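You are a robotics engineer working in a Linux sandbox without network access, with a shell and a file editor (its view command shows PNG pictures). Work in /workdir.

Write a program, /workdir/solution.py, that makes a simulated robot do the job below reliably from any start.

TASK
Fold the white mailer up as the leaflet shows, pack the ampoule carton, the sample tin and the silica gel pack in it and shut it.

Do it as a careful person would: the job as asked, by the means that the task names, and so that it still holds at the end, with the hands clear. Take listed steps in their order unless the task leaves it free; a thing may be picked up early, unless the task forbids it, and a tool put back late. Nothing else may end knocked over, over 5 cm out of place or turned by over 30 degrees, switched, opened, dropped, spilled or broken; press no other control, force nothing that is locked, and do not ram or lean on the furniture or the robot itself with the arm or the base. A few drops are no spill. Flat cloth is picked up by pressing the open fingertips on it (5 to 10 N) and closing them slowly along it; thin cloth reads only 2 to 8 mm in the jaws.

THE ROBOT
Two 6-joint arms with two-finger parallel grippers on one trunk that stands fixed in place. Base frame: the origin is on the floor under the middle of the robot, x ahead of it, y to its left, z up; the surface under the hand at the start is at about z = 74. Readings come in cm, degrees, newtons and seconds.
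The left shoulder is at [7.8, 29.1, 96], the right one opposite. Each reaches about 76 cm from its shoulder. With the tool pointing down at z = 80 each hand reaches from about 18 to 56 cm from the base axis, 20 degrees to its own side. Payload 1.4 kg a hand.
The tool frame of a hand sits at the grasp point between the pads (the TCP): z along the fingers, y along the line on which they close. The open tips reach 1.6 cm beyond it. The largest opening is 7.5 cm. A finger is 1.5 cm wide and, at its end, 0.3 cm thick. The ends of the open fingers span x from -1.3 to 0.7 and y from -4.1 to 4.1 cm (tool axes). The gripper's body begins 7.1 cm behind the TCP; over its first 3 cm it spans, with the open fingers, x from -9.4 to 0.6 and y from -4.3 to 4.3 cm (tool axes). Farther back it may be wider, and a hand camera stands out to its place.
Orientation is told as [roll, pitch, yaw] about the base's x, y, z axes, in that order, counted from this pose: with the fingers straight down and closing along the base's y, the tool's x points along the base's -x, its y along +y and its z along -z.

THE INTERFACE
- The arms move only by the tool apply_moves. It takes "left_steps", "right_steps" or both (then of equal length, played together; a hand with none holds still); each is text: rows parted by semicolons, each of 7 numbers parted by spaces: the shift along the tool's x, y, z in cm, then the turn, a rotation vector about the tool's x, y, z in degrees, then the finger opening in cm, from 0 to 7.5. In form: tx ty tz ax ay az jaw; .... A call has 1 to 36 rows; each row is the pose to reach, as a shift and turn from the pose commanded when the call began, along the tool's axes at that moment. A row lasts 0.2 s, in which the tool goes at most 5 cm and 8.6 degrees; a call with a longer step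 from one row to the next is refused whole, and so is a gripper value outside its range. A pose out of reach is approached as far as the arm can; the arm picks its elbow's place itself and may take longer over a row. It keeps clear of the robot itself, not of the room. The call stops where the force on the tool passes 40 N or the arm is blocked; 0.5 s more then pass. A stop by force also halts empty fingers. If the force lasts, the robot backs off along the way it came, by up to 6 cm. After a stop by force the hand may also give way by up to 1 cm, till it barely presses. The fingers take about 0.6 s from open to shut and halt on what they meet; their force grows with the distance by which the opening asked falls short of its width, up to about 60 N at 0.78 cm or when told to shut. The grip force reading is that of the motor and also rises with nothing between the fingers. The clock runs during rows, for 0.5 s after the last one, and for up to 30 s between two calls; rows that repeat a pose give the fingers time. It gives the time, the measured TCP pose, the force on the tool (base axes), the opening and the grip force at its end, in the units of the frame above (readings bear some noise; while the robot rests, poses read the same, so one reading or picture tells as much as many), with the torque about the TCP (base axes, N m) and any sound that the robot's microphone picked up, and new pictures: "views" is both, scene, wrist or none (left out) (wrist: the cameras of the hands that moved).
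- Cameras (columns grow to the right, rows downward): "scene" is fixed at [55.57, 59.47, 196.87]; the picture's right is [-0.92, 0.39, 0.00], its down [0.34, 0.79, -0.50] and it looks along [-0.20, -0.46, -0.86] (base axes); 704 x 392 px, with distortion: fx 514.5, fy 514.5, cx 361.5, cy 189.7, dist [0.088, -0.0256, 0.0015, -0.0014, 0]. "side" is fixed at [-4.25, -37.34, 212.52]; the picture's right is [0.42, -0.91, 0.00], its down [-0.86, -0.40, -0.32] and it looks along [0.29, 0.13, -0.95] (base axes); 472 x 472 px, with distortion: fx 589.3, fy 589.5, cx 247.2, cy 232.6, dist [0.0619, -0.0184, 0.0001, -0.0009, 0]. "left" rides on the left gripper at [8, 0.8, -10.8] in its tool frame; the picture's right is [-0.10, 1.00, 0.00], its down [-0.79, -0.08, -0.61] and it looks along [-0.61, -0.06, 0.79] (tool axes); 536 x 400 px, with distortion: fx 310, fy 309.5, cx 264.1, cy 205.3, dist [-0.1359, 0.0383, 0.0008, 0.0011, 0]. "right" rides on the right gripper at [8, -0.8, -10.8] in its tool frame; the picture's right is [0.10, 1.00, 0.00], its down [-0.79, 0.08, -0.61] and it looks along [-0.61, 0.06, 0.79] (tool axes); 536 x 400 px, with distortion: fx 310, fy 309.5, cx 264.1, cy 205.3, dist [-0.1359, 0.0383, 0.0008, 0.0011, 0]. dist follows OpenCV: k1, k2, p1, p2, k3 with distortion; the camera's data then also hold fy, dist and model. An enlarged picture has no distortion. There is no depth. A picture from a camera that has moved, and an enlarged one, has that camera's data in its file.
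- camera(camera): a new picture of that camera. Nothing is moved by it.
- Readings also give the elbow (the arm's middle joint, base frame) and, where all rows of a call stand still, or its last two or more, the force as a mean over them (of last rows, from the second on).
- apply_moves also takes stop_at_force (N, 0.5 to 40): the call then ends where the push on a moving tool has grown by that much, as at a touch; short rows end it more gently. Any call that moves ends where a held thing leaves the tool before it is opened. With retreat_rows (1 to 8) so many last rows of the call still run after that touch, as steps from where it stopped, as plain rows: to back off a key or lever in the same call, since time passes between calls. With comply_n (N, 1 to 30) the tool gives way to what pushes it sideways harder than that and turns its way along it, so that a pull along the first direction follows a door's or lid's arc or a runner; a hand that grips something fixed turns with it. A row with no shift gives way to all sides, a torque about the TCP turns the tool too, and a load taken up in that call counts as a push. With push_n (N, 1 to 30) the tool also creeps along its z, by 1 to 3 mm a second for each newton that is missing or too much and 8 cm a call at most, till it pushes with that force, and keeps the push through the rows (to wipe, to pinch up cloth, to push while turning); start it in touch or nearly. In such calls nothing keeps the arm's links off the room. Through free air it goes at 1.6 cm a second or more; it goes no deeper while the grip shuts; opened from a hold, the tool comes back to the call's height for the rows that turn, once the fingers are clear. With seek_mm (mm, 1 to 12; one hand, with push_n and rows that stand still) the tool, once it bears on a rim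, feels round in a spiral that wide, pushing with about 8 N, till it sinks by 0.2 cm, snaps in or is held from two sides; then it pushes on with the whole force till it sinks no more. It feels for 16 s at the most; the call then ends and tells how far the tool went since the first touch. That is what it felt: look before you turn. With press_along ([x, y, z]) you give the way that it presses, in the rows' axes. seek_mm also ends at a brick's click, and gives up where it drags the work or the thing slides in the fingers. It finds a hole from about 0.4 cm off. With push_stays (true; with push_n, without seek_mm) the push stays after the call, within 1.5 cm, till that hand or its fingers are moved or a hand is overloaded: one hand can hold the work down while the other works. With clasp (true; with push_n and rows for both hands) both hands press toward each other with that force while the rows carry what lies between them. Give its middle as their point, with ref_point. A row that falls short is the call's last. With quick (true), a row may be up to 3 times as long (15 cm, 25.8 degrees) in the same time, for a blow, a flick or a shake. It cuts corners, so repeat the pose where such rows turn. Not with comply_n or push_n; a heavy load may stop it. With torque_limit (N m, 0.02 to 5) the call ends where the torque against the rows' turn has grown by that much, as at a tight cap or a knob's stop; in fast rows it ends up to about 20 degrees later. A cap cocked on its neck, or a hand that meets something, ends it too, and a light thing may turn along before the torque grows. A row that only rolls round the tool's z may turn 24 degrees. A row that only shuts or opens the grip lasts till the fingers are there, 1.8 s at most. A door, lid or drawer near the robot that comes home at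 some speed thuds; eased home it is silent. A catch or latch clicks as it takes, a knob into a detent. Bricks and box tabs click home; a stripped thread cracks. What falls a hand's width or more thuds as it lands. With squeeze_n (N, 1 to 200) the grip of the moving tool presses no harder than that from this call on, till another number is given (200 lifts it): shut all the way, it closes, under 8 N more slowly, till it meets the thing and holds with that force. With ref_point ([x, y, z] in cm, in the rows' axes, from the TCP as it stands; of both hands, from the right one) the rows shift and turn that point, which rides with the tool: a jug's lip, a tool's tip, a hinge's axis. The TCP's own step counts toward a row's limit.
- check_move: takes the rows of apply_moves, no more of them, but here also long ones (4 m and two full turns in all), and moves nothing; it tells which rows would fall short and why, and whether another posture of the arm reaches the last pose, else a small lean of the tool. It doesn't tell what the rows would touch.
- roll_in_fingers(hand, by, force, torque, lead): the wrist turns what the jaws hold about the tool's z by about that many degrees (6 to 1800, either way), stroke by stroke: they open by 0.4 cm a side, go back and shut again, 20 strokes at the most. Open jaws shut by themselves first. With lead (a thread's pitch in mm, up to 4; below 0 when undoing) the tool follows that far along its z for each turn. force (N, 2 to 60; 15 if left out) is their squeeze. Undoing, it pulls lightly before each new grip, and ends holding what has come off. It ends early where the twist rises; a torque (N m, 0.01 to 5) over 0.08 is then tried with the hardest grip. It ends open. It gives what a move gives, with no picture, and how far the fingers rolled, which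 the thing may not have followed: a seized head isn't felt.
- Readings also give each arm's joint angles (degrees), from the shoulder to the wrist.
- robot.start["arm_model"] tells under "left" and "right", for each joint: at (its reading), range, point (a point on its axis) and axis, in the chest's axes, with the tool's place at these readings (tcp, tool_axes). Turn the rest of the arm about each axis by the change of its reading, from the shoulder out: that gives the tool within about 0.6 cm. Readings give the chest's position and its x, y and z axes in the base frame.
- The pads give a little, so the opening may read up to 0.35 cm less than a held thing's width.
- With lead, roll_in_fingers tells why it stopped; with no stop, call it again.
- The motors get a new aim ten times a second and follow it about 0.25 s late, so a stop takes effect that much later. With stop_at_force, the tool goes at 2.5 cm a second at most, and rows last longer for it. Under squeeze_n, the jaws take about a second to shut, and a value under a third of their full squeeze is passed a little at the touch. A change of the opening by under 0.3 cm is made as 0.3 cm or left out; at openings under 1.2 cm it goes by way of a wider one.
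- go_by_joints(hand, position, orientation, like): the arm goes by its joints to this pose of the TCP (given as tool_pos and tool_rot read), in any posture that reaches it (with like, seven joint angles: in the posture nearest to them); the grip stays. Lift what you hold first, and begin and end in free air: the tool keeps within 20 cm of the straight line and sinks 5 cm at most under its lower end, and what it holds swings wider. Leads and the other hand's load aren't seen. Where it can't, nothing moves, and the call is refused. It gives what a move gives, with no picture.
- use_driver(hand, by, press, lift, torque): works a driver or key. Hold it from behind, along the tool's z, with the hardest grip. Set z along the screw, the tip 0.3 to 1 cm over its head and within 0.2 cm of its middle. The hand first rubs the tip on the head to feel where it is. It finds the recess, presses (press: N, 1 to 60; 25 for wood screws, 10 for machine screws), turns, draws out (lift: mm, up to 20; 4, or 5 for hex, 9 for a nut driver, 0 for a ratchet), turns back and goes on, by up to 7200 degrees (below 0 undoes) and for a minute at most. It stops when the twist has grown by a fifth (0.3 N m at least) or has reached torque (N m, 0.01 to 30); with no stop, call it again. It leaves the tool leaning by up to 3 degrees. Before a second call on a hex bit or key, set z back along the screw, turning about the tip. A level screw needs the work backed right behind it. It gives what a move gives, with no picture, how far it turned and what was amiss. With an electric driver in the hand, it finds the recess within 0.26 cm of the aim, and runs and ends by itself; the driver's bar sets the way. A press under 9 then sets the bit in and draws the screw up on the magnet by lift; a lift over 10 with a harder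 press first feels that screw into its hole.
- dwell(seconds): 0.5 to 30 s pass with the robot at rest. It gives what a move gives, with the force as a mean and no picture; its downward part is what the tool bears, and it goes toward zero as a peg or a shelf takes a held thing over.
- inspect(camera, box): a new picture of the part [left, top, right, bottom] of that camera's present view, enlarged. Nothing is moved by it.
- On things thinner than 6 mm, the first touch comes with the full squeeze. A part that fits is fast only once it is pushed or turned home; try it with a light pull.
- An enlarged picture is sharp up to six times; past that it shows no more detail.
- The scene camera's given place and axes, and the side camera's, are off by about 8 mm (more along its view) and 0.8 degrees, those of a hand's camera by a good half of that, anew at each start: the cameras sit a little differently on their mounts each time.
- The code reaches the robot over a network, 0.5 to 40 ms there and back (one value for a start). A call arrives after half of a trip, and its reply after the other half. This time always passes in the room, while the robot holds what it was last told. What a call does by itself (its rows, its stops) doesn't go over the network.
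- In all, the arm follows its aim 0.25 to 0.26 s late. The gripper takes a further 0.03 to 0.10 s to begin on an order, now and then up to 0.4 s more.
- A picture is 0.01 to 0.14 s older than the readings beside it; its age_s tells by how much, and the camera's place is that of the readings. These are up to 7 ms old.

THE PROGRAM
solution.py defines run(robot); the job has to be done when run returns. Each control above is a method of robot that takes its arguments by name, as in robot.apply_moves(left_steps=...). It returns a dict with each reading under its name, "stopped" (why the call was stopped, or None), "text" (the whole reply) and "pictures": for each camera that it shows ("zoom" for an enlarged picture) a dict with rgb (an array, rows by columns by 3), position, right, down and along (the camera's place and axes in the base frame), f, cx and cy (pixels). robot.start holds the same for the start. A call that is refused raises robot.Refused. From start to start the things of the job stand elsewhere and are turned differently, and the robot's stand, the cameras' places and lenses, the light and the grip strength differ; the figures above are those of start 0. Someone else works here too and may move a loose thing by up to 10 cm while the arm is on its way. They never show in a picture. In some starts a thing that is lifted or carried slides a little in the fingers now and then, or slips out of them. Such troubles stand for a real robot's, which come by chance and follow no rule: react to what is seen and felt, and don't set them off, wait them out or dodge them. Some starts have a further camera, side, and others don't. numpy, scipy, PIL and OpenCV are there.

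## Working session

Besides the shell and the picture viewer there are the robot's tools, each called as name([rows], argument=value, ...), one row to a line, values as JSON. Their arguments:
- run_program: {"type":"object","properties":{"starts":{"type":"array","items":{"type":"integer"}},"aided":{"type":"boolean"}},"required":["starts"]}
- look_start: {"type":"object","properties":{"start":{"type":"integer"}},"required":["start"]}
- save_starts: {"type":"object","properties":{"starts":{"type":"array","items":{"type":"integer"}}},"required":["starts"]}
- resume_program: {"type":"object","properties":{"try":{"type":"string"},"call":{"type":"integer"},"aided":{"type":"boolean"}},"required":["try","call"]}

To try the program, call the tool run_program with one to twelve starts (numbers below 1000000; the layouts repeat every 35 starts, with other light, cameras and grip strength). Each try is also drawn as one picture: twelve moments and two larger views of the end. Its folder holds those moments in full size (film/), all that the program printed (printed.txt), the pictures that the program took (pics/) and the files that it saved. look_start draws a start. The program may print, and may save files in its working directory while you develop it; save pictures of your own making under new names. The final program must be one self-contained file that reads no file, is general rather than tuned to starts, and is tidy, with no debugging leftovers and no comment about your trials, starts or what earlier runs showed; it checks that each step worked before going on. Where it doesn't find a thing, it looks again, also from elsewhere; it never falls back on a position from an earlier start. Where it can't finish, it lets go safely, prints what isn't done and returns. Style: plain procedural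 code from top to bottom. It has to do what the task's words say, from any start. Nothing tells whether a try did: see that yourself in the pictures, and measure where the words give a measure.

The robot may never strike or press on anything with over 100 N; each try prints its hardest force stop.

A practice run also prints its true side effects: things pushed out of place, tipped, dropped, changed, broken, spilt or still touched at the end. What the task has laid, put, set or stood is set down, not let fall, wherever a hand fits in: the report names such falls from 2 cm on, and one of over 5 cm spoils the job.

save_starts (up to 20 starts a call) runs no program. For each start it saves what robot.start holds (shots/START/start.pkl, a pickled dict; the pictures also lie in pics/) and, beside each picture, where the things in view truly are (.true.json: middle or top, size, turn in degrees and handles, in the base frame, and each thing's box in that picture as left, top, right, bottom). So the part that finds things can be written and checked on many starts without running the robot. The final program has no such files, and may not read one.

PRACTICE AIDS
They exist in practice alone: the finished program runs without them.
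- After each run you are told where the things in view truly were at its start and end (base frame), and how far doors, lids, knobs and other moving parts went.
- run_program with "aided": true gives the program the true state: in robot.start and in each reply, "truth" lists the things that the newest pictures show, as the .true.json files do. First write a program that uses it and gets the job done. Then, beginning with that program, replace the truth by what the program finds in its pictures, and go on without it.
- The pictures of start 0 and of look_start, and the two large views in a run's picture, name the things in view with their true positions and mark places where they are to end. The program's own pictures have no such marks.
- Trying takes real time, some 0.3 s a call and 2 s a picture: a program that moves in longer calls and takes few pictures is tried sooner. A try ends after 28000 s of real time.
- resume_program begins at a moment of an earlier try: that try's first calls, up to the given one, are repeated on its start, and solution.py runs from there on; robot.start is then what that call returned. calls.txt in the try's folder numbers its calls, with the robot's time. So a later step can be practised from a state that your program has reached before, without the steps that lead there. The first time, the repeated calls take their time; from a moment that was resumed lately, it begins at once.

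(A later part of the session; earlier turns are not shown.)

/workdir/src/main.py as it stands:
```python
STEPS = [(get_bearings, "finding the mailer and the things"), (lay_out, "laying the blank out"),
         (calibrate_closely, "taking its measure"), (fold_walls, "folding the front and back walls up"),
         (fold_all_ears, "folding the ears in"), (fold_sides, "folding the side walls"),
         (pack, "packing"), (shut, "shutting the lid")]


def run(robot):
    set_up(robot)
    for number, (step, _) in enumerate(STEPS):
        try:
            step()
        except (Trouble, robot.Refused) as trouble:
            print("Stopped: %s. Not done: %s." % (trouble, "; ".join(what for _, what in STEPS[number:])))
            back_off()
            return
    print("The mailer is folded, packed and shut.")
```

```bash
cd /workdir; cat exp/mech.py; cat exp/full.py; cat exp/r2.py
```

```text
TNAMES={'front wall':'front','back wall':'back','lid':'lid','tuck flap':'tuck'}
for w,c in(('left','L'),('right','R')):TNAMES.update({w+' outer wall':'wall '+c,w+' wall top':'top '+c,w+' inner wall':'inner '+c,w+' front ear':'front ear '+c,w+' back ear':'back ear '+c,w+' lid wing':'wing '+c})
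def abbr(k): return {'wall':'O','wing':'W','top':'T','inner':'I'}.get(k[:-2],''.join(w[0] for w in k[:-2].split()))+k[-1] if k[-1] in 'LR' else k[0].upper() if k in('front','back') else k[0]
import inspect
real_survey=survey;real_look=look
def look(name,box=None):
    r=S['robot'].camera(camera=name) if box is None else S['robot'].inspect(camera=name,box=[int(v) for v in box])
    S.setdefault('T',{}).update(truth(r));sh=shot_of(name,r['pictures'][name if box is None else 'zoom']);S.setdefault('took',[]).append(sh)
    return sh
def log(*a): print(*a,file=open('detail.txt','a'))
def survey(ranges=None):
    S['T']={};S['took']=[];old=S['box'].copy();olda=dict(S['angles']);S['nsnap']=S.get('nsnap',0)+1;who=[f.function for f in inspect.stack()[1:4]];who='/'.join([w for w in who if w not in('take_stock','confirm_place','until','<lambda>','staged')][:2]);ok=False
    try: real_survey(ranges);ok=True
    finally:
        T=S['T'];seen={TNAMES[k]:t['now'] for k,t in T.items() if k in TNAMES};tb=true_box(T)+S.get('boxoff',0) if 'white mailer' in T else S['box']
        pickle.dump(dict(tag=who,shots=[{k:v for k,v in s.items() if k not in('white','hidden','tint','light')} for s in S['took']],box=tb,old=old,olda=olda,ranges=ranges,ang={**S['angles'],**seen},seen=list(seen),error=S['error'],arm=S['arm'],tints=S['tints'],
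            q={h:read_joints(h) for h in HANDS},jaw={h:S['reply'][h+'_width'] for h in HANDS}),open('snap%02d.pkl'%S['nsnap'],'wb'))
        e=S['box']-tb;e[2]=wrap(e[2]);A=S['angles'];f=S.get('fit',dict(found={0:0},seen={0:0}))
        bad=['%s%d(true %d)'%(abbr(k),round(A[k]),round(v)) for k,v in seen.items() if abs(A[k]-v)>(9 if k[:3] in('top','inn','win') else 5)]
        line=('%d %s t%.0f'%(S['nsnap'],who,S['reply']['time']),S['box'].round(1),'%d/%d'%(sum(f['found'].values()),sum(f['seen'].values())),' '.join('%s%d'%(abbr(k),round(A[k])) for k in (ranges or {}) if len(ranges)<8),*(['ERR',e.round(1)] if np.abs(e/(.3,.3,1.2)).max()>1 else []),*bad,'' if ok else 'FAILED')
        log(*line,f.get('spread'),{abbr(k):round(v) for k,v in seen.items() if abs(v)>2},T.get('white mailer',{}).get('tilt'))
        if not ok or len(bad)>1 and S.setdefault('nbad',[0]).append(0) is None and len(S['nbad'])<4:print(*line)
def staged(stages):
    try:
        for f in stages:f();S.pop('took',0);save_state(f.__name__);log('saved',f.__name__,S['reply']['time'])
        print('DONE locked',len(S['locked']),'t',S['reply']['time'])
    except Trouble as e:
        import traceback;print([(x.name,x.lineno) for x in traceback.extract_tb(e.__traceback__)][1:],e)
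real_send=send
def trace(tag=''):
    if 'box' not in S:return
    T=truth();m=T.get('white mailer')
    st=[(f.function,f.lineno) for f in inspect.stack()[2:8] if f.function not in('move','send','<lambda>','g','until','staged')]
    ang=' '.join('%s%d'%(abbr(TNAMES[k]),round(t['now'])) for k,t in sorted(T.items()) if k in TNAMES and abs(t['now'])>2.5)
    e=true_box(T)+S.get('boxoff',0)-S['box'] if m else np.zeros(3);e[2]=wrap(e[2]);e[:2]=e[:2]@box_frame()[1][:2,:2]
    fmt=lambda v,d=1:','.join('%.*f'%(d,x) for x in v)
    print('%.0f'%S['reply']['time'],'/'.join('%s:%d'%x for x in st[:2]),*['%s(%s|%s|%.1f,%.0f)'%(h[0].upper(),fmt(B(tip_pose(h)[0])),fmt(force(h)@box_frame()[1],0),S['reply'][h+'_width'],S['reply'][h+'_finger_force']) for h in HANDS],'d',fmt(e),'tilt%d'%m['tilt'] if m and m['tilt'] else '',ang,tag,file=open('trace.txt','a'))
def send(rows,**k):
    try: r=real_send(rows,**k);trace('' if r else 'TOUCH');return r
    except Trouble as e:
        trace('TROUBLE '+str(e)[:70])
        log('TROUBLE t',S['reply']['time'],[(f.function,f.lineno) for f in inspect.stack()[1:5]],[l[:300] for l in S['reply']['text'].split('\n') if 'out of reach' in l or 'stopped' in l],{h:(B(tip_pose(h)[0]).round(1),force(h)) for h in HANDS});raise
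def wshow(tag,names):
    T=truth(S['robot'].camera(camera='scene'));m=T['white mailer']
    print(tag,*[x for h in HANDS for x in(h[0],B(tip_pose(h)[0]).round(1),(force(h)@box_frame()[1]).round().astype(int))],' '.join('%s%d'%(abbr(TNAMES[k]),round(t['now'])) for k,t in T.items() if k in TNAMES and abbr(TNAMES[k]) in names),m['centre'][:2],m['yaw'],m['tilt'] or '')
TN={'carton':'ampoule carton','tin':'sample tin','gel pack':'silica gel pack'}
def spy(name,show=lambda a,r:r):
    f=globals()[name]
    def g(*a,**k):
        try:r=f(*a,**k)
        except Trouble as e:log('  ',name,'TROUBLE',e);raise
        log('  ',name,'t%.0f'%S['reply']['time'],show(a,r));return r
    globals()[name]=g
def thing_err(a,r):
    T=S.get('T',{}).get(TN[a[0]]);p=S['things'].get(a[0])
    if T is None or p is None:return a[0],r,p
    e=p-np.r_[T['centre'][:2],T['yaw']]-S.get('boxoff',0);e[2]=0 if a[0]=='tin' else (e[2]+90)%180-90
    return '%s %s %s err %s tilt %s'%(a[0],r,p.round(1),e.round(1),T.get('tilt'))
def after_cal(a,r):
    if 'white mailer' in S.get('T',{}):S['boxoff']=S['box']-true_box(S['T']);S['boxoff'][2]=wrap(S['boxoff'][2])
    return '%s of %d off %s misfit %s'%(np.array(r),len(a[0]),S.get('boxoff'),np.array([s['misfit'] for s in S['sightings']]).round(1))
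spy('find_thing',thing_err);spy('add_sightings',after_cal);spy('work_place',lambda a,r:(r,S['edges'].ravel()));spy('slide',lambda a,r:a[0]);spy('pick_up',lambda a,r:(a[0],r,S['reply'][hand_for(a[0])+'_width'],float(tip_pose(hand_for(a[0]))[0][2].round(2)),force(hand_for(a[0]))))
spy('set_down',lambda a,r:(a[0],a[1]));spy('seek',lambda a,r:a)
real_move=move
def move(paths,**k):
    if not S.get('slow') or 'stop_at_force' in k or 'push_n' in k:return real_move(paths,**k)
    for i in range(max(map(len,paths.values()))):real_move({h:[p[min(i,len(p)-1)]] for h,p in paths.items()},**k)
    return True
def audit(rows):
    w={h:S['aim'][h][0]+S['aim'][h][1]@(-4.4,0,-16) for h in HANDS};out=[]
    for h in rows:
        o=HANDS[h=='left'];d=S['aim'][h][1].T@unit(w[o]-w[h])
        t=S['robot'].check_move(**{h+'_steps':';'.join('%.2f %.2f %.2f 0 0 0 %.2f'%(*(k*d),np.clip(S['jaw'][h],0,7.5)) for k in (1,2,3,4))})['text']
        m=re.search(r'row [^(]*\([^)]*meet[^)]*\)',t)
        if m:out.append('AUDIT %s dist %.1f %s'%(h,np.linalg.norm(w[o]-w[h]),m.group()[:200]))
    if out:log([(f.function,f.lineno) for f in inspect.stack()[2:7] if f.function not in('move','send')][:2],*out)
_send=send
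def send(rows,**k):
    r=_send(rows,**k)
    if S.get('audit') and 'box' in S:audit(rows)
    return r
def run(robot):
    set_up(robot);S['verbose']=0
    staged([get_bearings,lay_out,calibrate_closely,fold_walls,fold_all_ears,fold_sides,pack,shut])
def run(robot):
    restore(robot);S['jaw']={h:7.5 for h in HANDS}
    staged([fold_walls])
```

```bash
cd /workdir && cat src/fold.py; grep -h -E "pinch|set_jaw|crease_tuck" runs/11[046]_*/trace.txt | grep -E "\|0\.[1-9],([0-9]|1[0-9]|2[0-4])\)" | sed -E "s/ (fe|be|O|T|I)[LR]?-?[0-9]+//g; s/-0,/0,/g" | cut -c1-170 | head -30
```

```text
# ---------------------------------------------------------------- folding the tray
def drag(goal, pose):
    """Take the mailer by its front wall with the right hand and bring it to goal."""
    pinch("right", pose)
    change, path = goal - S["box"], []
    change[2] = wrap(change[2])
    for _ in range(5):
        path.append(pose(0, 0.3))
        S["box"] = S["box"] + change / 5
    move({"right": path + [pose(0, 0.3), pose(0, 0)]}, step=1)


def bring(x, heading, slack):
    """Bring the mailer back before the robot if it has drifted or been moved by more than slack."""
    goal = np.array([x, S["work"][1], heading])
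    if np.abs(wrap(S["box"] - goal) / (1, 1.5, 3.5)).max() > slack:
        if S["angles"]["front"] < 60:
            make_room(goal)
        else:
            drag(goal, lambda jaw, up: front_grip(1, S["angles"]["front"], jaw, up))
            unpinch("right")
        take_stock()


def lift_wing():
    """Bend the left lid wing up by its edge, so that a finger can get under the blank there."""
    bring(S["work"][0], -85.5, 1.5)
    hold("right", 1, 17.5, att(118, 35), 22)
    holding = meant_pose("right")
    rot, jaw, inward, radius = att(90, 20, -14), 3, V(1, 0, 0), 5.67
    corners = tip_corners(rot, jaw)
    lowest = corners[corners[:, 2] < corners[:, 2].min() + 0.3]
    edge = W(-13.88, 19.2, 0) - Z * corners[:, 2].min() - inward * (lowest @ inward).max()

    def at(angle, overlap, up=0, newtons=0):
        a = np.radians(angle)
        return edge + (radius * (1 - np.cos(a)) + overlap) * inward + (radius * np.sin(a) + up) * Z, rot, jaw, -newtons * Z

    def countering(newtons):
        return (*holding[:3], holding[3] - newtons * inward)

    swing("left", *at(0, -0.35, 6)[:3])
    move({"left": [at(0, -0.35, 0.8)]})
    move({"left": [at(0, -0.35, -0.25), at(0, -0.35, -0.25, 4)]}, step=0.3)
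    edge = edge + (tip_pose("left")[0] - edge)[2] * Z
    move({"left": [at(0, -0.35, -0.05, 2), at(0, 1, -0.05, 2), at(0, 3.4, 0.07)], "right": [countering(n) for n in (0, 2, 6)]},
         step=0.4)
    move({"left": [at(0, 3.4, 0.97)]}, step=0.12)
    move({"left": [at(angle, 3.4, 0.1) for angle in np.linspace(15, 34, 4)]}, step=0.35)
    move({"left": [at(34, -2.2), at(0, -1, 1)], "right": [countering(0)]}, step=1.2)
    move({"left": [at(0, -1, 0.1)]}, step=0.3)
    move({"left": [at(0, 2, 0.15), at(15, 2.2, -0.2), at(30, 2, -0.6), at(45, 1.4, -1)], "right": [countering(3)]}, step=0.5)
    move({"left": [at(angle, 0.9, -1.3) for angle in (55, 62, 70)], "right": [countering(0)]}, step=0.7)
    shift("left", V(-5, 0, 0), V(-7, 0, 2), step=1)
    let_up("right", 5)


def under_lid(crease, angle):
    """The left hand's pose under the lid when all beyond a crease has been lifted by this angle."""
    rot = keyed([0, 90, 130], [(95, 12, -56), (80, 0, -50), (80, 5, -35)])(angle)
    p = against("lid", {crease: angle}, -6.6, 18.5, rot) + V(np.interp(angle, [0, 20, 50], [-2.6, -1.3, 0]), 0, 0)
    return np.r_[p[:2], max(p[2], TABLE + 0.9)], rot, 0


def slip_under_wing():
    rot = under_lid("back", 0)[1]
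    swing("left", W(-19, 18.5, 6), rot, 0)
    move({"left": [(W(-17, 18.5, 3), rot, 0), (W(-14.5, 18.5, 0.7), rot, 0), (W(-11, 18.5, 0.7), rot, 0)]}, step=1)


def crease_front():
    """Pin the front wall and lift the rest of the blank, so that the wall stays up far enough for a finger."""
    bring(S["work"][0], -87, 1.8)
    hold("right", 0, -9, att(168, 22), jaw=4.2)
    slip_under_wing()
    move({"left": [under_lid("base", angle) for angle in (2, 6, 12, 20)]}, step=0.7)
    move({"left": [under_lid("base", angle) for angle in np.linspace(28, 60, 5)]}, step=1.5)
    move({"left": [under_lid("base", angle) for angle in (50, 40, 30, 20, 10, 2)]}, step=2)
    shift("left", V(-7, 0, 0), V(-11, 0, 6), step=2)
    let_up("right", 5)


def fold_back():
    """Fold the back wall far over, so that it springs back upright. The holding hand bends the lid back meanwhile."""
    bring(38.5, -89, 1.5)
    shift("left", V(-6, 3, 0))
    hold("right", 3, -3, att(125, 22, -27), 22)
    slip_under_wing()
    move({"left": [under_lid("back", angle) for angle in (2, 6, 12, 20, 30, 45)]}, step=0.8)
    move({"left": [under_lid("back", angle) for angle in np.linspace(55, 110, 7)]}, step=1.5)

    def at(angle, newtons, ahead=0, y=11.3):
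        rot = att(42, 12, -36) if y > 12.4 else keyed([120, 150], [(10, 35, -31), (5, 29, -30)])(angle)
        return contact("back", {"back": angle}, -4.7, y, rot), rot, 0, newtons * normal("back", {"back": angle + ahead})

    move({"left": [at(111, 3, 0, 14.5), at(113, 5)]}, step=0.7)
    move({"left": [at(125, 6), at(135, 9)]}, step=0.4)
    for knot in ((145, 18, 5), (151, 22, 5), (156, 26), (160, 29), (162, 30)):
        if np.linalg.norm(force("left")) < 31:
            move({"left": [at(*knot)] * 2}, step=0.3)
    move({"left": [at(*knot) for knot in ((152, 8, 5), (140, 5, 5), (130, 3), (115, 2), (100, 0), (90, 0))]}, step=0.6)
    shift("left", V(-3, 1.5, 0), V(-9, 4, 0), V(-14, 3, -1))
    move({"left": [(W(-22, 0, 12), att(45, 20, -10), 0)]})
    let_up("right", 7)


def fold_front():
    """Get a finger under the front wall and fold it far over, so that it springs back upright."""
    bring(39, -92, 2.5)
    hold("right", 5, 2, att(180, 25, -4), 25, above=8)
    holding = meant_pose("right")

    def countering(newtons):
        return [(*holding[:3], holding[3] - V(0, newtons, 0))]

    def at(angle, newtons=0, ahead=0, deeper=0):
        rot = keyed([17, 85, 150, 170], [(176, 14, -17), (174, 26, -15), (171, 34, -8), (171, 32, -4)], -1)(angle)
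        p = against("front", {"front": angle}, -4.5, -np.interp(angle, [100, 140], [11, 11.5]), rot) + V(0, deeper, 0)
        return p, rot, 0, newtons * normal("front", {"front": angle + ahead})

    rot = at(0)[1]
    swing("left", W(-10, -12, 11), att(4, 14, 8), 0)
    move({"left": [(W(-4.5, -13.4, 8), rot, 0), (W(-4.5, -13.4, 3), rot, 0)]})
    if S["angles"]["front"] < 45:
        move({"left": [(W(-4.5, -13.2, 0.5), rot, 0)]}, step=1)
        move({"left": [(W(-4.5, -11.5, 0.5), rot, 0), (W(-4.5, -10, 0.6), rot, 0), at(30, deeper=1.8), at(45, deeper=1.5)],
              "right": countering(4)}, step=0.4)
    move({"left": [at(60, 5), at(75, 5)], "right": countering(4)}, step=0.6)
    survey({"front": (20, max(70, S["angles"]["front"]), 95)})
    move({"left": [at(angle, 5) for angle in (90, 105, 120, 135)]}, step=0.6)
    survey({"front": (90, 130, 140)})
    for knot in ((145, 13, 10), (153, 17, 10), (158, 20, 5), (162, 23)):
        if np.linalg.norm(force("left")) < 29:
            move({"left": [at(*knot)] * 2}, step=0.3)
    move({"left": [at(*knot) for knot in ((152, 8, 5), (140, 5, 5), (120, 3), (100, 1), (85,), (75,))]}, step=0.6)
    move({"right": countering(0)})
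    shift("left", V(0, -2.5, 0), V(-3, -3, 7))
    let_up("right", 9)


# The hand's attitudes while an ear is at -45, 25, 95, 128 and 160 degrees, told as for the right hand.
EAR_ATTITUDES = {
    "back ear R": [(0, -45, -2), (30, -4, 29), (38, 0, 33), (48, 6, 35), (48, 14, 42)],
    "back ear L": [(95, 4, 52), (83, 18, 47), (74, 23, 33), (60, 23, 32), (52, 20, 35)],
    "front ear R": [(39, 11, 0), (45, 11, 5), (130, 27, 16), (149, 39, 26), (179, 35, 17)],
    "front ear L": [(22, 2, 12), (52, 18, 25), (96, 36, 36), (150, 39, 23), (180, 35, 17)]}


def fold_ear(side, wall):
    hand, name = hand_on(side), named(wall + " ear", side)
    first = min(S["angles"][name] - 4, 40)

    def at(angle, gap=0):
        angles = {**S["angles"], name: angle}
        rot = keyed([-45, 25, 95, 128, 160], EAR_ATTITUDES[name], side)(angle)
        y = np.interp(angle, [-45, 25, 95, 140], [7.8 if name == "back ear L" else 9.6, 8.4 if wall == "back" else 9, 9.3, 8.3])
        p = (against if angle < 100 else contact)(name, angles, 13.4 * side, y if wall == "back" else -y, rot)
        return p - gap * normal(name, angles), rot, 0

    p, rot, _ = at(first, 1.1)
    way = -5 * rot[:, 2] if wall == "back" else V(2 * side, 0, 4.5)
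    swing(hand, W(22 * side, 0, 11), att(75, 5, 25, side), 0)
    swing(hand, p + 1.7 * way + Z, rot, 0)
    move({hand: [(p + way, rot, 0), (p, rot, 0), at(first, 0.2)]}, step=1.2)
    move({hand: [at(angle) for angle in np.linspace(first, 145, 13)[1:]]}, step=0.8)
    move({hand: [at(160)] * 2}, step=0.4)
    move({hand: [at(angle) for angle in np.linspace(160, 72, 6)[1:]]}, step=1.2)
    shift(hand, V(2 * side, 0, 1), V(7 * side, 0, 7))


def pin_base(side):
    """Hold the base down from inside with the hand of this side."""
    bring(38.5, -90, 1)
    if side > 0:
        hold("right", 5.5, 2, att(180, 25, -4), 18, above=9)
    else:
        hold("left", -4.5, -0.5, att(0, 25), 16, above=9)


def fold_ears(side):
    """Fold the back ear and the front ear of one side far over, so that they stay in."""
    pin_base(-side)
    for wall in ("back", "front"):
        if S["angles"][named(wall + " ear", side)] < 62:
            fold_ear(side, wall)
    let_up(hand_on(-side), 9)


def straighten_walls():
    """Folding the ears leans the front and back walls outward; push them upright again."""
    pin_base(-1)

    def front(angle, newtons=0):
        rot = att(176, 20, -15)
        return against("front", {"front": angle}, 5, -10.5, rot), rot, 0, newtons * normal("front", {"front": angle})

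    def back(angle, newtons=0):
        rot = att(0, -45, 5)
        return contact("back", {"back": angle}, 8, 9.3, rot), rot, 0, newtons * normal("back", {"back": angle})

    p, rot = front(58)[:2]
    swing("right", p + 7 * Z, rot, 0)
    move({"right": [front(58), front(68)]})
    move({"right": [front(85, 2), front(97, 5), front(97, 5), front(85, 1), front(72)]}, step=0.4)
    move({"right": [(p + 7 * Z, rot, 0)]})
    p, rot = back(55)[:2]
    swing("right", W(22, 0, 10), att(60, 0, 20), 0)
    swing("right", p + V(12, 0, 5), rot, 0)
    move({"right": [(p + V(6, 0, 0), rot, 0), back(55), back(68)]}, step=1.2)
    move({"right": [back(85, 3), back(97, 7), back(97, 7), back(85, 1), back(70)]}, step=0.4)
    move({"right": [(p + V(6, 0, 0), rot, 0), (p + V(12, 0, 5), rot, 0)]})
    swing("right", W(22, 0, 12), att(70, 5, 20), 0)
    let_up("left", 9)


def front_grip(side, angle, jaw=0, up=0):
    """The pose in which a hand has the front wall between its fingers while the wall stands at this angle."""
    return W(*on_panel("front", {"front": angle}, 2.5 * side, -9.4 - up)), turn(V(1, 0, 0), 90 - angle) @ att(180, 33, 0, side), jaw


def tilt_front(side, start, end):
    """Turn the front wall, which the hand of this side grips, from one angle to another."""
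    hand = hand_on(side)
    p, rot, jaw, push = meant_pose(hand)
    p = p + front_grip(side, end)[0] - front_grip(side, start)[0]
    move({hand: [(p, turn(V(1, 0, 0), start - end) @ rot, jaw, push)]}, step=0.3)
    S["angles"]["front"] = end


def pinch(hand, pose):
    """Come down astride a wall and shut the jaws on it. pose(jaw, up) gives the hand's pose."""
    swing(hand, *pose(3.5, 7.5))
    confirm_place()
    move({hand: [pose(3.5, 6), pose(3.5, 0)]}, step=1.2)
    move({hand: [pose(0, 0)] * 3})
    if not 0.1 < S["reply"][hand + "_width"] < 0.7:
        raise Trouble("the %s hand did not get hold of the card" % hand)


def raise_side(side, first):
    """Lift the tray a little by its front wall, slide a finger under the side flap and stand the outer wall up."""
    hand, holder, wall = hand_on(side), hand_on(-side), named("wall", side)
    bring(38.5, -90, 1.3)
    front = S["angles"]["front"]
    pinch(holder, lambda jaw, up: front_grip(-side, front, jaw, up))
    survey()
    attitude = keyed([0, 45, 90], [(90, 8, 52), (90, 14, 50), (90, 22, 42)], side)
    p, rot, jaw, _ = meant_pose(holder)

    def low(x, y, z):
        return W(x * side, y, z), attitude(0), 0

    def at(angle):
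        p = contact(named("inner", side), {wall: angle, named("top", side): 8}, 17.3 * side, -2, attitude(angle))
        return p, attitude(angle), 0, 4 * normal(wall, {wall: angle})

    swing(hand, *low(26, -3, 7))
    move({hand: [low(25.5, -3, 2), low(24.5, -3, 1)], holder: [(p, rot, jaw), (p + 2.5 * Z, rot, jaw)]}, step=1)
    move({hand: [low(22, -3, 1), low(21.8, -3, 2)]}, step=0.7)
    move({hand: [low(21.6, -3, 2.6)], holder: [(p, rot, jaw, -5 * Z)]}, step=0.4)
    if first:
        tilt_front(-side, front, 78)
    press(holder, 16)
    S["angles"].update({named("top", side): 6, named("inner", side): 5})
    survey({wall: (-5, 7, 20)})
    if on_panel(named("inner", side), S["angles"], 22.9 * side, 0)[2] < 1.2:
        raise Trouble("the finger did not get under the side flap")
    move({hand: [low(20.8, -2.5, 4.3), low(19.5, -2.5, 5.6), low(17.5, -2.5, 5.6)]}, step=0.7)
    move({hand: [at(angle) for angle in (33, 45, 60, 75, 90)]}, step=0.5)
    S["angles"].update({wall: 90, named("front ear", side): 90, named("back ear", side): 90, named("top", side): 6})
    survey()
    tilt_front(-side, 78 if first else front, 88)


def stand_back_wall(side):
    """Take the free back ear of this side between the fingers and pull the back wall upright by it."""
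    hand, name = hand_on(side), named("back ear", side)
    wall, ear = S["angles"]["back"], S["angles"][name]

    def at(angle, ear_angle, jaw, up=0, newtons=0):
        rot = turn(V(1, 0, 0), angle - 90) @ att(90, 25, 0, side)
        p = W(*on_panel(name, {"back": angle, name: ear_angle}, 12.6 * side, 9.6))
        return p - up * rot[:, 2], rot, jaw, -newtons * Z

    swing(hand, *at(wall, ear, 3.5, 8)[:3])
    move({hand: [at(wall, ear, 3.5)]}, step=1.2)
    move({hand: [at(wall, ear + 6, 0)] * 3})
    move({hand: [at(86, ear + 6, 0, 0, 1)] * 2 + [at(91, ear + 6, 0, 0, 3)] * 2}, step=0.3)
    unpinch(hand)


def seat_side(side, heights):
    """Squeeze the double wall and drag it down, once from each height, until its tabs click into their slots."""
    hand, rot, clicks = hand_on(side), att(90, 30, 0, side), S["clicks"]
    for x, z in heights:
        move({hand: [(W(x * side, -0.7, z), rot, 2.5)]}, step=0.5)
        set_jaw(hand, 0.8)
        move({hand: [(W(8.95 * side, -0.7, max(1.1, z - 1.1)), rot, 0.8, -10 * Z)] * 2}, step=0.3)
        set_jaw(hand, 2.5)
        if S["clicks"] > clicks:
            break
    set_jaw(hand, 3)
    move({hand: [(W(8.95 * side, -0.7, 9), rot, 3)]}, step=1.5)


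def fold_side(side):
    """Stand a side wall up, roll its inner wall over the ears and seat it."""
    hand, holder = hand_on(side), hand_on(-side)
    wall, top, inner = (named(panel, side) for panel in ("wall", "top", "inner"))
    first, clicks = S["angles"][named("wall", -side)] < 70, S["clicks"]
    raise_side(side, first)
    attitude = keyed([0, 45, 90, 130, 180], [(90, 22, 42), (90, 22, 40), (90, 25, 28), (90, 28, 14), (90, 30, 2)], side)

    def at(rolled):
        angles, rot = {wall: 90, top: min(rolled, 80), inner: max(rolled - 80, 0)}, attitude(rolled)
        x = np.interp(rolled, [45, 90, 120, 155], [18.8, 19.3, 19.85, 22]) * side
        span = np.interp(rolled, [40, 75, 180], [11.5, 9.6, 9.45]) - side * on_panel(inner, angles, x, 0, -CARD / 2)[0]
        jaw = max(0, span / abs(rot[:, 1] @ V(1, 0, 0)))
        push = np.interp(rolled, [0, 20, 75, 120], [4, 5, 4, 0]) * normal(inner, angles)
        return contact(inner, angles, x, -0.7, rot, jaw, finger=side), rot, jaw, push

    move({hand: [at(rolled) for rolled in (*np.linspace(12, 75, 7), 84, 93)]}, step=0.6)
    if first:
        unpinch(holder)
        stand_back_wall(-side)
    move({hand: [at(rolled) for rolled in (102, 111, *np.linspace(120, 160, 6))]}, step=0.6)
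    if not first:
        unpinch(holder)
    seat_side(side, [(8.6, 1.4)] + [(8.95, 2.6)] * 3)
    S["angles"].update({"back": 89, "front": 88, top: 81})
    if S["clicks"] > clicks:
        S["locked"].update({wall: 89.6, top: 82, inner: 97.3, named("front ear", side): 89.5, named("back ear", side): 89.5})
523 set_jaw:638/seat_side:1764 L(-9.6,-1.2,10.8|1,2,-0|3.0,0) R(8.3,-0.3,1.6|-1,0,0|0.9,15) d -1.0,0.7,0.1 tilt1 B88 F88 WL25 
578 set_jaw:638/seat_side:1764 L(-8.9,-0.7,2.5|-1,1,0|0.9,11) R(6.1,-5.9,10.2|-1,0,0|3.0,0) d 0.1,0.3,-0.3  B88 F88 
509 set_jaw:638/seat_side:1764 L(-9.7,-1.2,10.9|0,1,-0|3.0,0) R(8.2,-0.5,1.6|-2,1,3|0.9,8) d -0.9,0.5,-0.5 tilt1 B88 F88 WL26 
550 set_jaw:638/seat_side:1764 L(-8.1,-0.1,1.9|0,0,4|0.9,12) R(6.4,-6.0,10.2|-1,2,0|3.0,0) d 0.9,0.3,0.6 tilt2 B88 F88 
881 set_jaw:638/fold_wing:1930 L(-5.3,5.4,11.4|-2,0,-0|0.6,33) R(5.1,5.5,11.4|2,-3,0|0.7,21) d 0.1,-0.4,-0.1  WL172 WR172 
536 set_jaw:638/seat_side:1764 L(-9.3,-1.2,10.7|1,2,-0|3.0,0) R(7.8,-0.2,1.9|-1,1,5|0.9,17) d -1.5,0.5,-0.3 tilt2 B88 F88 WL24 
585 set_jaw:638/seat_side:1764 L(-8.1,-0.0,1.8|0,0,6|0.9,18) R(6.3,-5.8,10.3|-1,0,0|3.0,0) d 1.1,0.3,-0.3 tilt1 B87 F89 
538 set_jaw:638/seat_side:1764 L(-9.5,-1.2,11.0|0,-1,0|3.0,0) R(9.1,-0.8,2.5|-2,1,-0|0.9,6) d -0.0,0.3,0.4  B89 F88 WL28 
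630 set_jaw:638/seat_side:1764 L(-7.9,-0.1,1.9|1,0,4|0.9,14) R(6.9,-5.9,10.2|-1,0,-1|3.0,0) d 1.3,0.4,0.3 tilt2 B88 F89 
530 set_jaw:638/seat_side:1764 L(-9.3,-1.2,10.9|1,1,1|3.0,0) R(8.2,-0.4,1.7|2,-2,2|0.9,8) d -0.8,0.6,-0.4 tilt1 B89 F88 WL23 
665 set_jaw:638/seat_side:1764 L(-8.9,-0.7,2.5|2,0,1|0.9,9) R(6.8,-5.7,10.2|-1,0,0|3.0,0) d 0.3,0.3,-0.3  B88 F89 
586 set_jaw:639/seat_side:1764 L(-9.3,-1.2,10.9|0,1,-0|3.0,0) R(7.8,-0.2,1.8|-2,1,5|0.9,22) d -1.5,0.6,-0.7 tilt2 B90 F88 WL27 
590 set_jaw:639/seat_side:1764 L(-9.3,-1.2,10.9|0,1,0|3.0,0) R(8.8,-0.7,2.4|0,1,-0|0.9,9) d -0.3,0.4,-0.1  B90 F88 WL27 
640 set_jaw:639/seat_side:1764 L(-8.4,-0.4,1.6|-1,-1,1|0.9,12) R(6.4,-5.7,10.2|0,0,-1|3.0,0) d 0.7,0.3,0.1 tilt1 B88 F89 
539 set_jaw:639/seat_side:1764 L(-9.3,-1.2,11.0|0,1,-1|3.0,0) R(9.0,-0.6,2.5|-2,0,-0|0.9,11) d -0.3,0.5,0.3  B90 F88 WL26 
590 set_jaw:639/seat_side:1764 L(-8.1,-0.1,1.8|0,-1,3|0.9,24) R(6.6,-5.7,10.2|-1,0,-1|3.0,0) d 0.9,0.3,0.4 tilt2 B88 F88 
758 set_jaw:639/fold_wing:1930 L(-5.0,5.8,11.3|-2,-1,1|0.7,19) R(4.2,-6.1,4.1|2,1,13|0.2,60) d -0.1,0.2,-0.2  F90 WL172 
760 shift:634/unpinch:678 L(-5.0,5.8,11.3|-4,2,0|0.7,18) R(4.0,-5.9,4.4|6,-2,3|0.2,60) d -0.1,0.2,-0.2  F90 WL172 
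761 set_jaw:639/unpinch:679 L(-5.0,5.7,11.3|-1,2,-0|0.7,19) R(4.0,-5.9,4.4|1,0,1|3.0,0) d 0.0,0.1,0.3  F90 WL172 
763 shift:634/unpinch:680 L(-5.0,5.7,11.3|0,1,-1|0.7,18) R(9.3,-5.8,10.1|-1,1,-2|3.0,0) d 0.0,0.1,0.3  B91 WL172 
778 set_jaw:639/fold_wing:1930 L(-5.2,5.6,11.3|-2,0,1|0.7,18) R(5.0,5.5,11.3|2,1,-1|0.7,25) d -0.2,-0.1,0.2  B91 WL172 WR172 
779 set_jaw:639/leave_wing:1937 L(-5.2,5.6,11.3|-2,0,-0|0.7,18) R(4.9,5.5,11.3|1,-1,-0|1.9,1) d -0.2,-0.1,0.2  B91 WL172 WR162 
792 crease_tuck:1961/shut_lid:2001 L(-5.1,5.8,11.3|0,-1,0|0.7,18) R(1.1,5.8,20.0|1,0,1|5.0,0) d -0.1,0.1,-0.0  B91 F90 WL172 WR91 
793 crease_tuck:1962/shut_lid:2001 L(-5.1,5.8,11.3|0,-1,1|0.7,18) R(1.1,6.0,19.8|1,-1,0|0.2,59) d -0.1,0.1,-0.0  B91 F90 WL172 WR91 
797 crease_tuck:1965/shut_lid:2001 L(-5.1,6.0,11.3|0,0,0|0.7,18) R(1.3,4.5,18.3|-1,-1,2|0.2,60) d -0.1,0.5,-0.0  B91 WL172 WR91 t76 
801 crease_tuck:1966/shut_lid:2001 L(-5.1,6.0,11.3|0,0,-1|0.7,18) R(5.5,1.9,23.8|-2,2,-1|3.5,0) d -0.0,0.4,0.5  B91 F90 WL172 WR91 t36 
496 set_jaw:639/seat_side:1764 L(-9.3,-1.3,11.0|-1,-1,-0|3.0,0) R(8.5,-0.6,1.5|0,0,1|0.9,14) d -0.7,0.7,0.1  B88 F88 WL24 
500 set_jaw:639/seat_side:1764 L(-9.3,-1.3,11.0|0,-1,-0|3.0,0) R(9.4,-0.9,2.3|-2,1,-1|0.9,12) d 0.1,0.4,0.8  B88 F88 WL24 
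556 set_jaw:639/seat_side:1764 L(-8.9,-0.7,2.5|0,0,-0|0.9,9) R(6.4,-5.6,10.2|0,0,-1|3.0,0) d 0.0,0.1,-0.6  B89 F89 
508 set_jaw:639/seat_side:1764 L(-9.2,-1.3,10.9|0,1,-0|3.0,0) R(7.9,-0.0,1.9|-1,0,5|0.9,10) d -1.4,0.6,-0.3 tilt2 B90 F88 WL29 
```

```bash
cd /workdir && cat exp/common.py | head -60; cat build.py; cat tools/rp.sh; sed -n 470,520p runs/116_start128/calls.txt | tr '\n' '|' | cut -c1-1600
```

```text
import pickle, time
np.set_printoptions(precision=2, suppress=True, linewidth=160)
def truth(reply=None):
    return {t['name'].replace('white mailer ',''):t for t in (reply or S['reply']).get('truth',[])}
def true_box(T):
    m=T['white mailer'];c=np.array(m['centre']);a0=m['yaw'];es=[0];ws=[20]
    for k,t in T.items():
        if 'outer wall' in k:
            d=np.array(t['pivot'])-c; sg=1 if 'right' in k else -1
            es.append(wrap(np.degrees(np.arctan2(sg*d[1],sg*d[0]))-a0));ws.append(d@d)
    return np.r_[c[:2],a0+np.average(es,weights=ws)]
def report(tag,cam=None):
    r=S['robot'].camera(camera='scene') if cam else S['reply']
    T=truth(r); m=T.get('white mailer',{})
    print('#',tag,'t',S['reply']['time'],m.get('centre'),m.get('yaw'),m.get('tilt'),{k:round(t['now']) for k,t in T.items() if abs(t.get('now',0))>0.6})
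    return T
def extra():
    for l in S['reply']['text'].split('\n'):
        if not l.startswith(('left_','right_','time','chest','head','left joints','right joints')): print('   >>',l)
def save_state(name):
    pickle.dump({k:v for k,v in S.items() if k not in('robot','reply','took','shots')}|{'sightings':[{k:v for k,v in s.items() if k not in('rgb','white','hidden','tint','light')}|{'rgb':np.zeros((400,536,0))} for s in S['sightings']]},open(name+'.pkl','wb'))
def angs(*names):
    T=truth(); m=T.get('white mailer',{})
    return [T[n]['now'] if n in T else None for n in names],m.get('centre'),m.get('yaw'),m.get('tilt')
def zoom(tag,c=(0,2,4),r=20,cams=('scene','side')):
    ims=[]
    for cam in cams:
        key='cam_'+cam
        if key not in S: S[key]=look(cam)
        sh=S[key];P=W(*c);u=project(sh,P)[0];k=r*sh['f'][0]/np.linalg.norm(P-sh['pose'][0])
        h,w=sh['rgb'].shape[:2]
        rep=S['robot'].inspect(camera=cam,box=[int(max(0,u[0]-k)),int(max(0,u[1]-k)),int(min(w,u[0]+k)),int(min(h,u[1]+k))])
        im=rep['pictures']['zoom']['rgb'];ims.append(cv2.resize(im,(int(500*im.shape[1]/im.shape[0]),500),interpolation=cv2.INTER_AREA))
    cv2.imwrite('z_%s.png'%tag,np.hstack(ims)[...,::-1])
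def show(tag,*names):
    a=angs(*names);print('  ',tag,*[x for h in HANDS for x in(h[0],B(tip_pose(h)[0]).round(1),(np.array(S['reply'][h+'_contact_force'])@box_frame()[1]).round().astype(int))],*['-' if v is None else round(v) for v in a[0]],'|',*(a[1] or [])[:2],a[2],a[3] or '')
def guarded(f):
    def run(robot):
        restore(robot);S['strict']=True
        try: f()
        except Trouble as e:
            import traceback;print([(x.name,x.lineno) for x in traceback.extract_tb(e.__traceback__)],e);show('end');report('end','side');zoom('end',(0,0,4),22)
    return run
def mark(name): save_state(name);print('saved',name,'t',S['reply']['time'])
def peek(hand,tag,c,r):
    sh=look(hand);P=W(*c);u=project(sh,P)[0];k=r*sh['f'][0]/np.linalg.norm(P-sh['pose'][0]);h,w=sh['rgb'].shape[:2]
    rep=S['robot'].inspect(camera=hand,box=[int(max(0,u[0]-k)),int(max(0,u[1]-k)),int(min(w,u[0]+k)),int(min(h,u[1]+k))])
    cv2.imwrite('z_%s.png'%tag,rep['pictures']['zoom']['rgb'][...,::-1])
import sys,pickle,base64
# build.py exp/file.py [state.pkl]   or   build.py final
parts=open('src/ORDER').read().split()
txt='\n\n'.join(open(f'src/{p}.py').read() for p in parts)
if sys.argv[1]=='final': txt+='\n\n'+open('src/main.py').read()
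else:
    txt+='\n\n'+open('exp/common.py').read()+open('exp/mech.py').read()
    if len(sys.argv)>2:
        txt+='\nSTATE=%r\ndef restore(robot):\n    import base64\n    S.update(pickle.loads(base64.b64decode(STATE)));S.update(robot=robot,reply=robot.start);S.setdefault("meant",{})\n'%base64.b64encode(open(sys.argv[2],'rb').read())
    if len(sys.argv)>3:
        d=pickle.load(open(sys.argv[3],'rb'))
        txt+='    S.update(box=np.array(%r),angles=%r,meant={})\n    for h in HANDS:take_up_aim(h)\n'%([float(v) for v in d['box']],{k:float(v) for k,v in d['ang'].items()})
    txt+='\n\n'+open(sys.argv[1]).read()
open('solution.py','w').write(txt)
compile(txt,'solution.py','exec')
#!/bin/bash
# rp.sh RUN SNAP : the call number at which a survey ended
t=$(grep "^$2 " /workdir/runs/$1/detail.txt | grep -o " t[0-9]*" | head -1 | tr -d ' t'); grep "^$2 " /workdir/runs/$1/detail.txt | cut -c1-110
awk -v t=$t '{for(i=2;i<=NF;i++) if($i ~ /^[0-9]+\.[0-9]+$/){ if($i>t-1.6 && $i<t+2.5) print substr($0,1,70); break}}' /workdir/runs/$1/calls.txt
470 660.7 s apply_moves|471 662.4 s apply_moves|472 663.7 s apply_moves|473 665.8 s apply_moves|474 667.6 s apply_moves|475 670.7 s apply_moves|476 670.7 s camera|477 670.7 s camera|478 670.7 s inspect|479 670.9 s camera|480 672.6 s apply_moves|481 672.6 s camera|482 672.6 s camera|483 672.6 s inspect|484 674.7 s apply_moves|485 676.0 s apply_moves|486 677.9 s apply_moves|487 678.8 s apply_moves|488 679.8 s apply_moves|489 679.8 s camera|490 679.8 s camera|491 679.8 s inspect|492 684.0 s apply_moves|493 686.6 s apply_moves|494 688.9 s apply_moves|495 692.6 s apply_moves|496 694.6 s apply_moves|497 695.9 s apply_moves|498 695.9 s camera|499 695.9 s camera|500 696.0 s inspect|501 697.4 s apply_moves|502 698.9 s apply_moves|503 701.9 s apply_moves|504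 704.8 s apply_moves|505 710.5 s apply_moves|506 711.4 s apply_moves|507 712.5 s apply_moves|508 713.7 s apply_moves|509 715.4 s apply_moves|510 716.9 s apply_moves|511 716.9 s camera|512 716.9 s camera|513 717.0 s inspect|514 722.6 s apply_moves|515 724.1 s apply_moves|516 727.5 s apply_moves|517 730.0 s apply_moves|518 731.1 s apply_moves|519 733.5 s apply_moves|520 734.6 s apply_moves|
```

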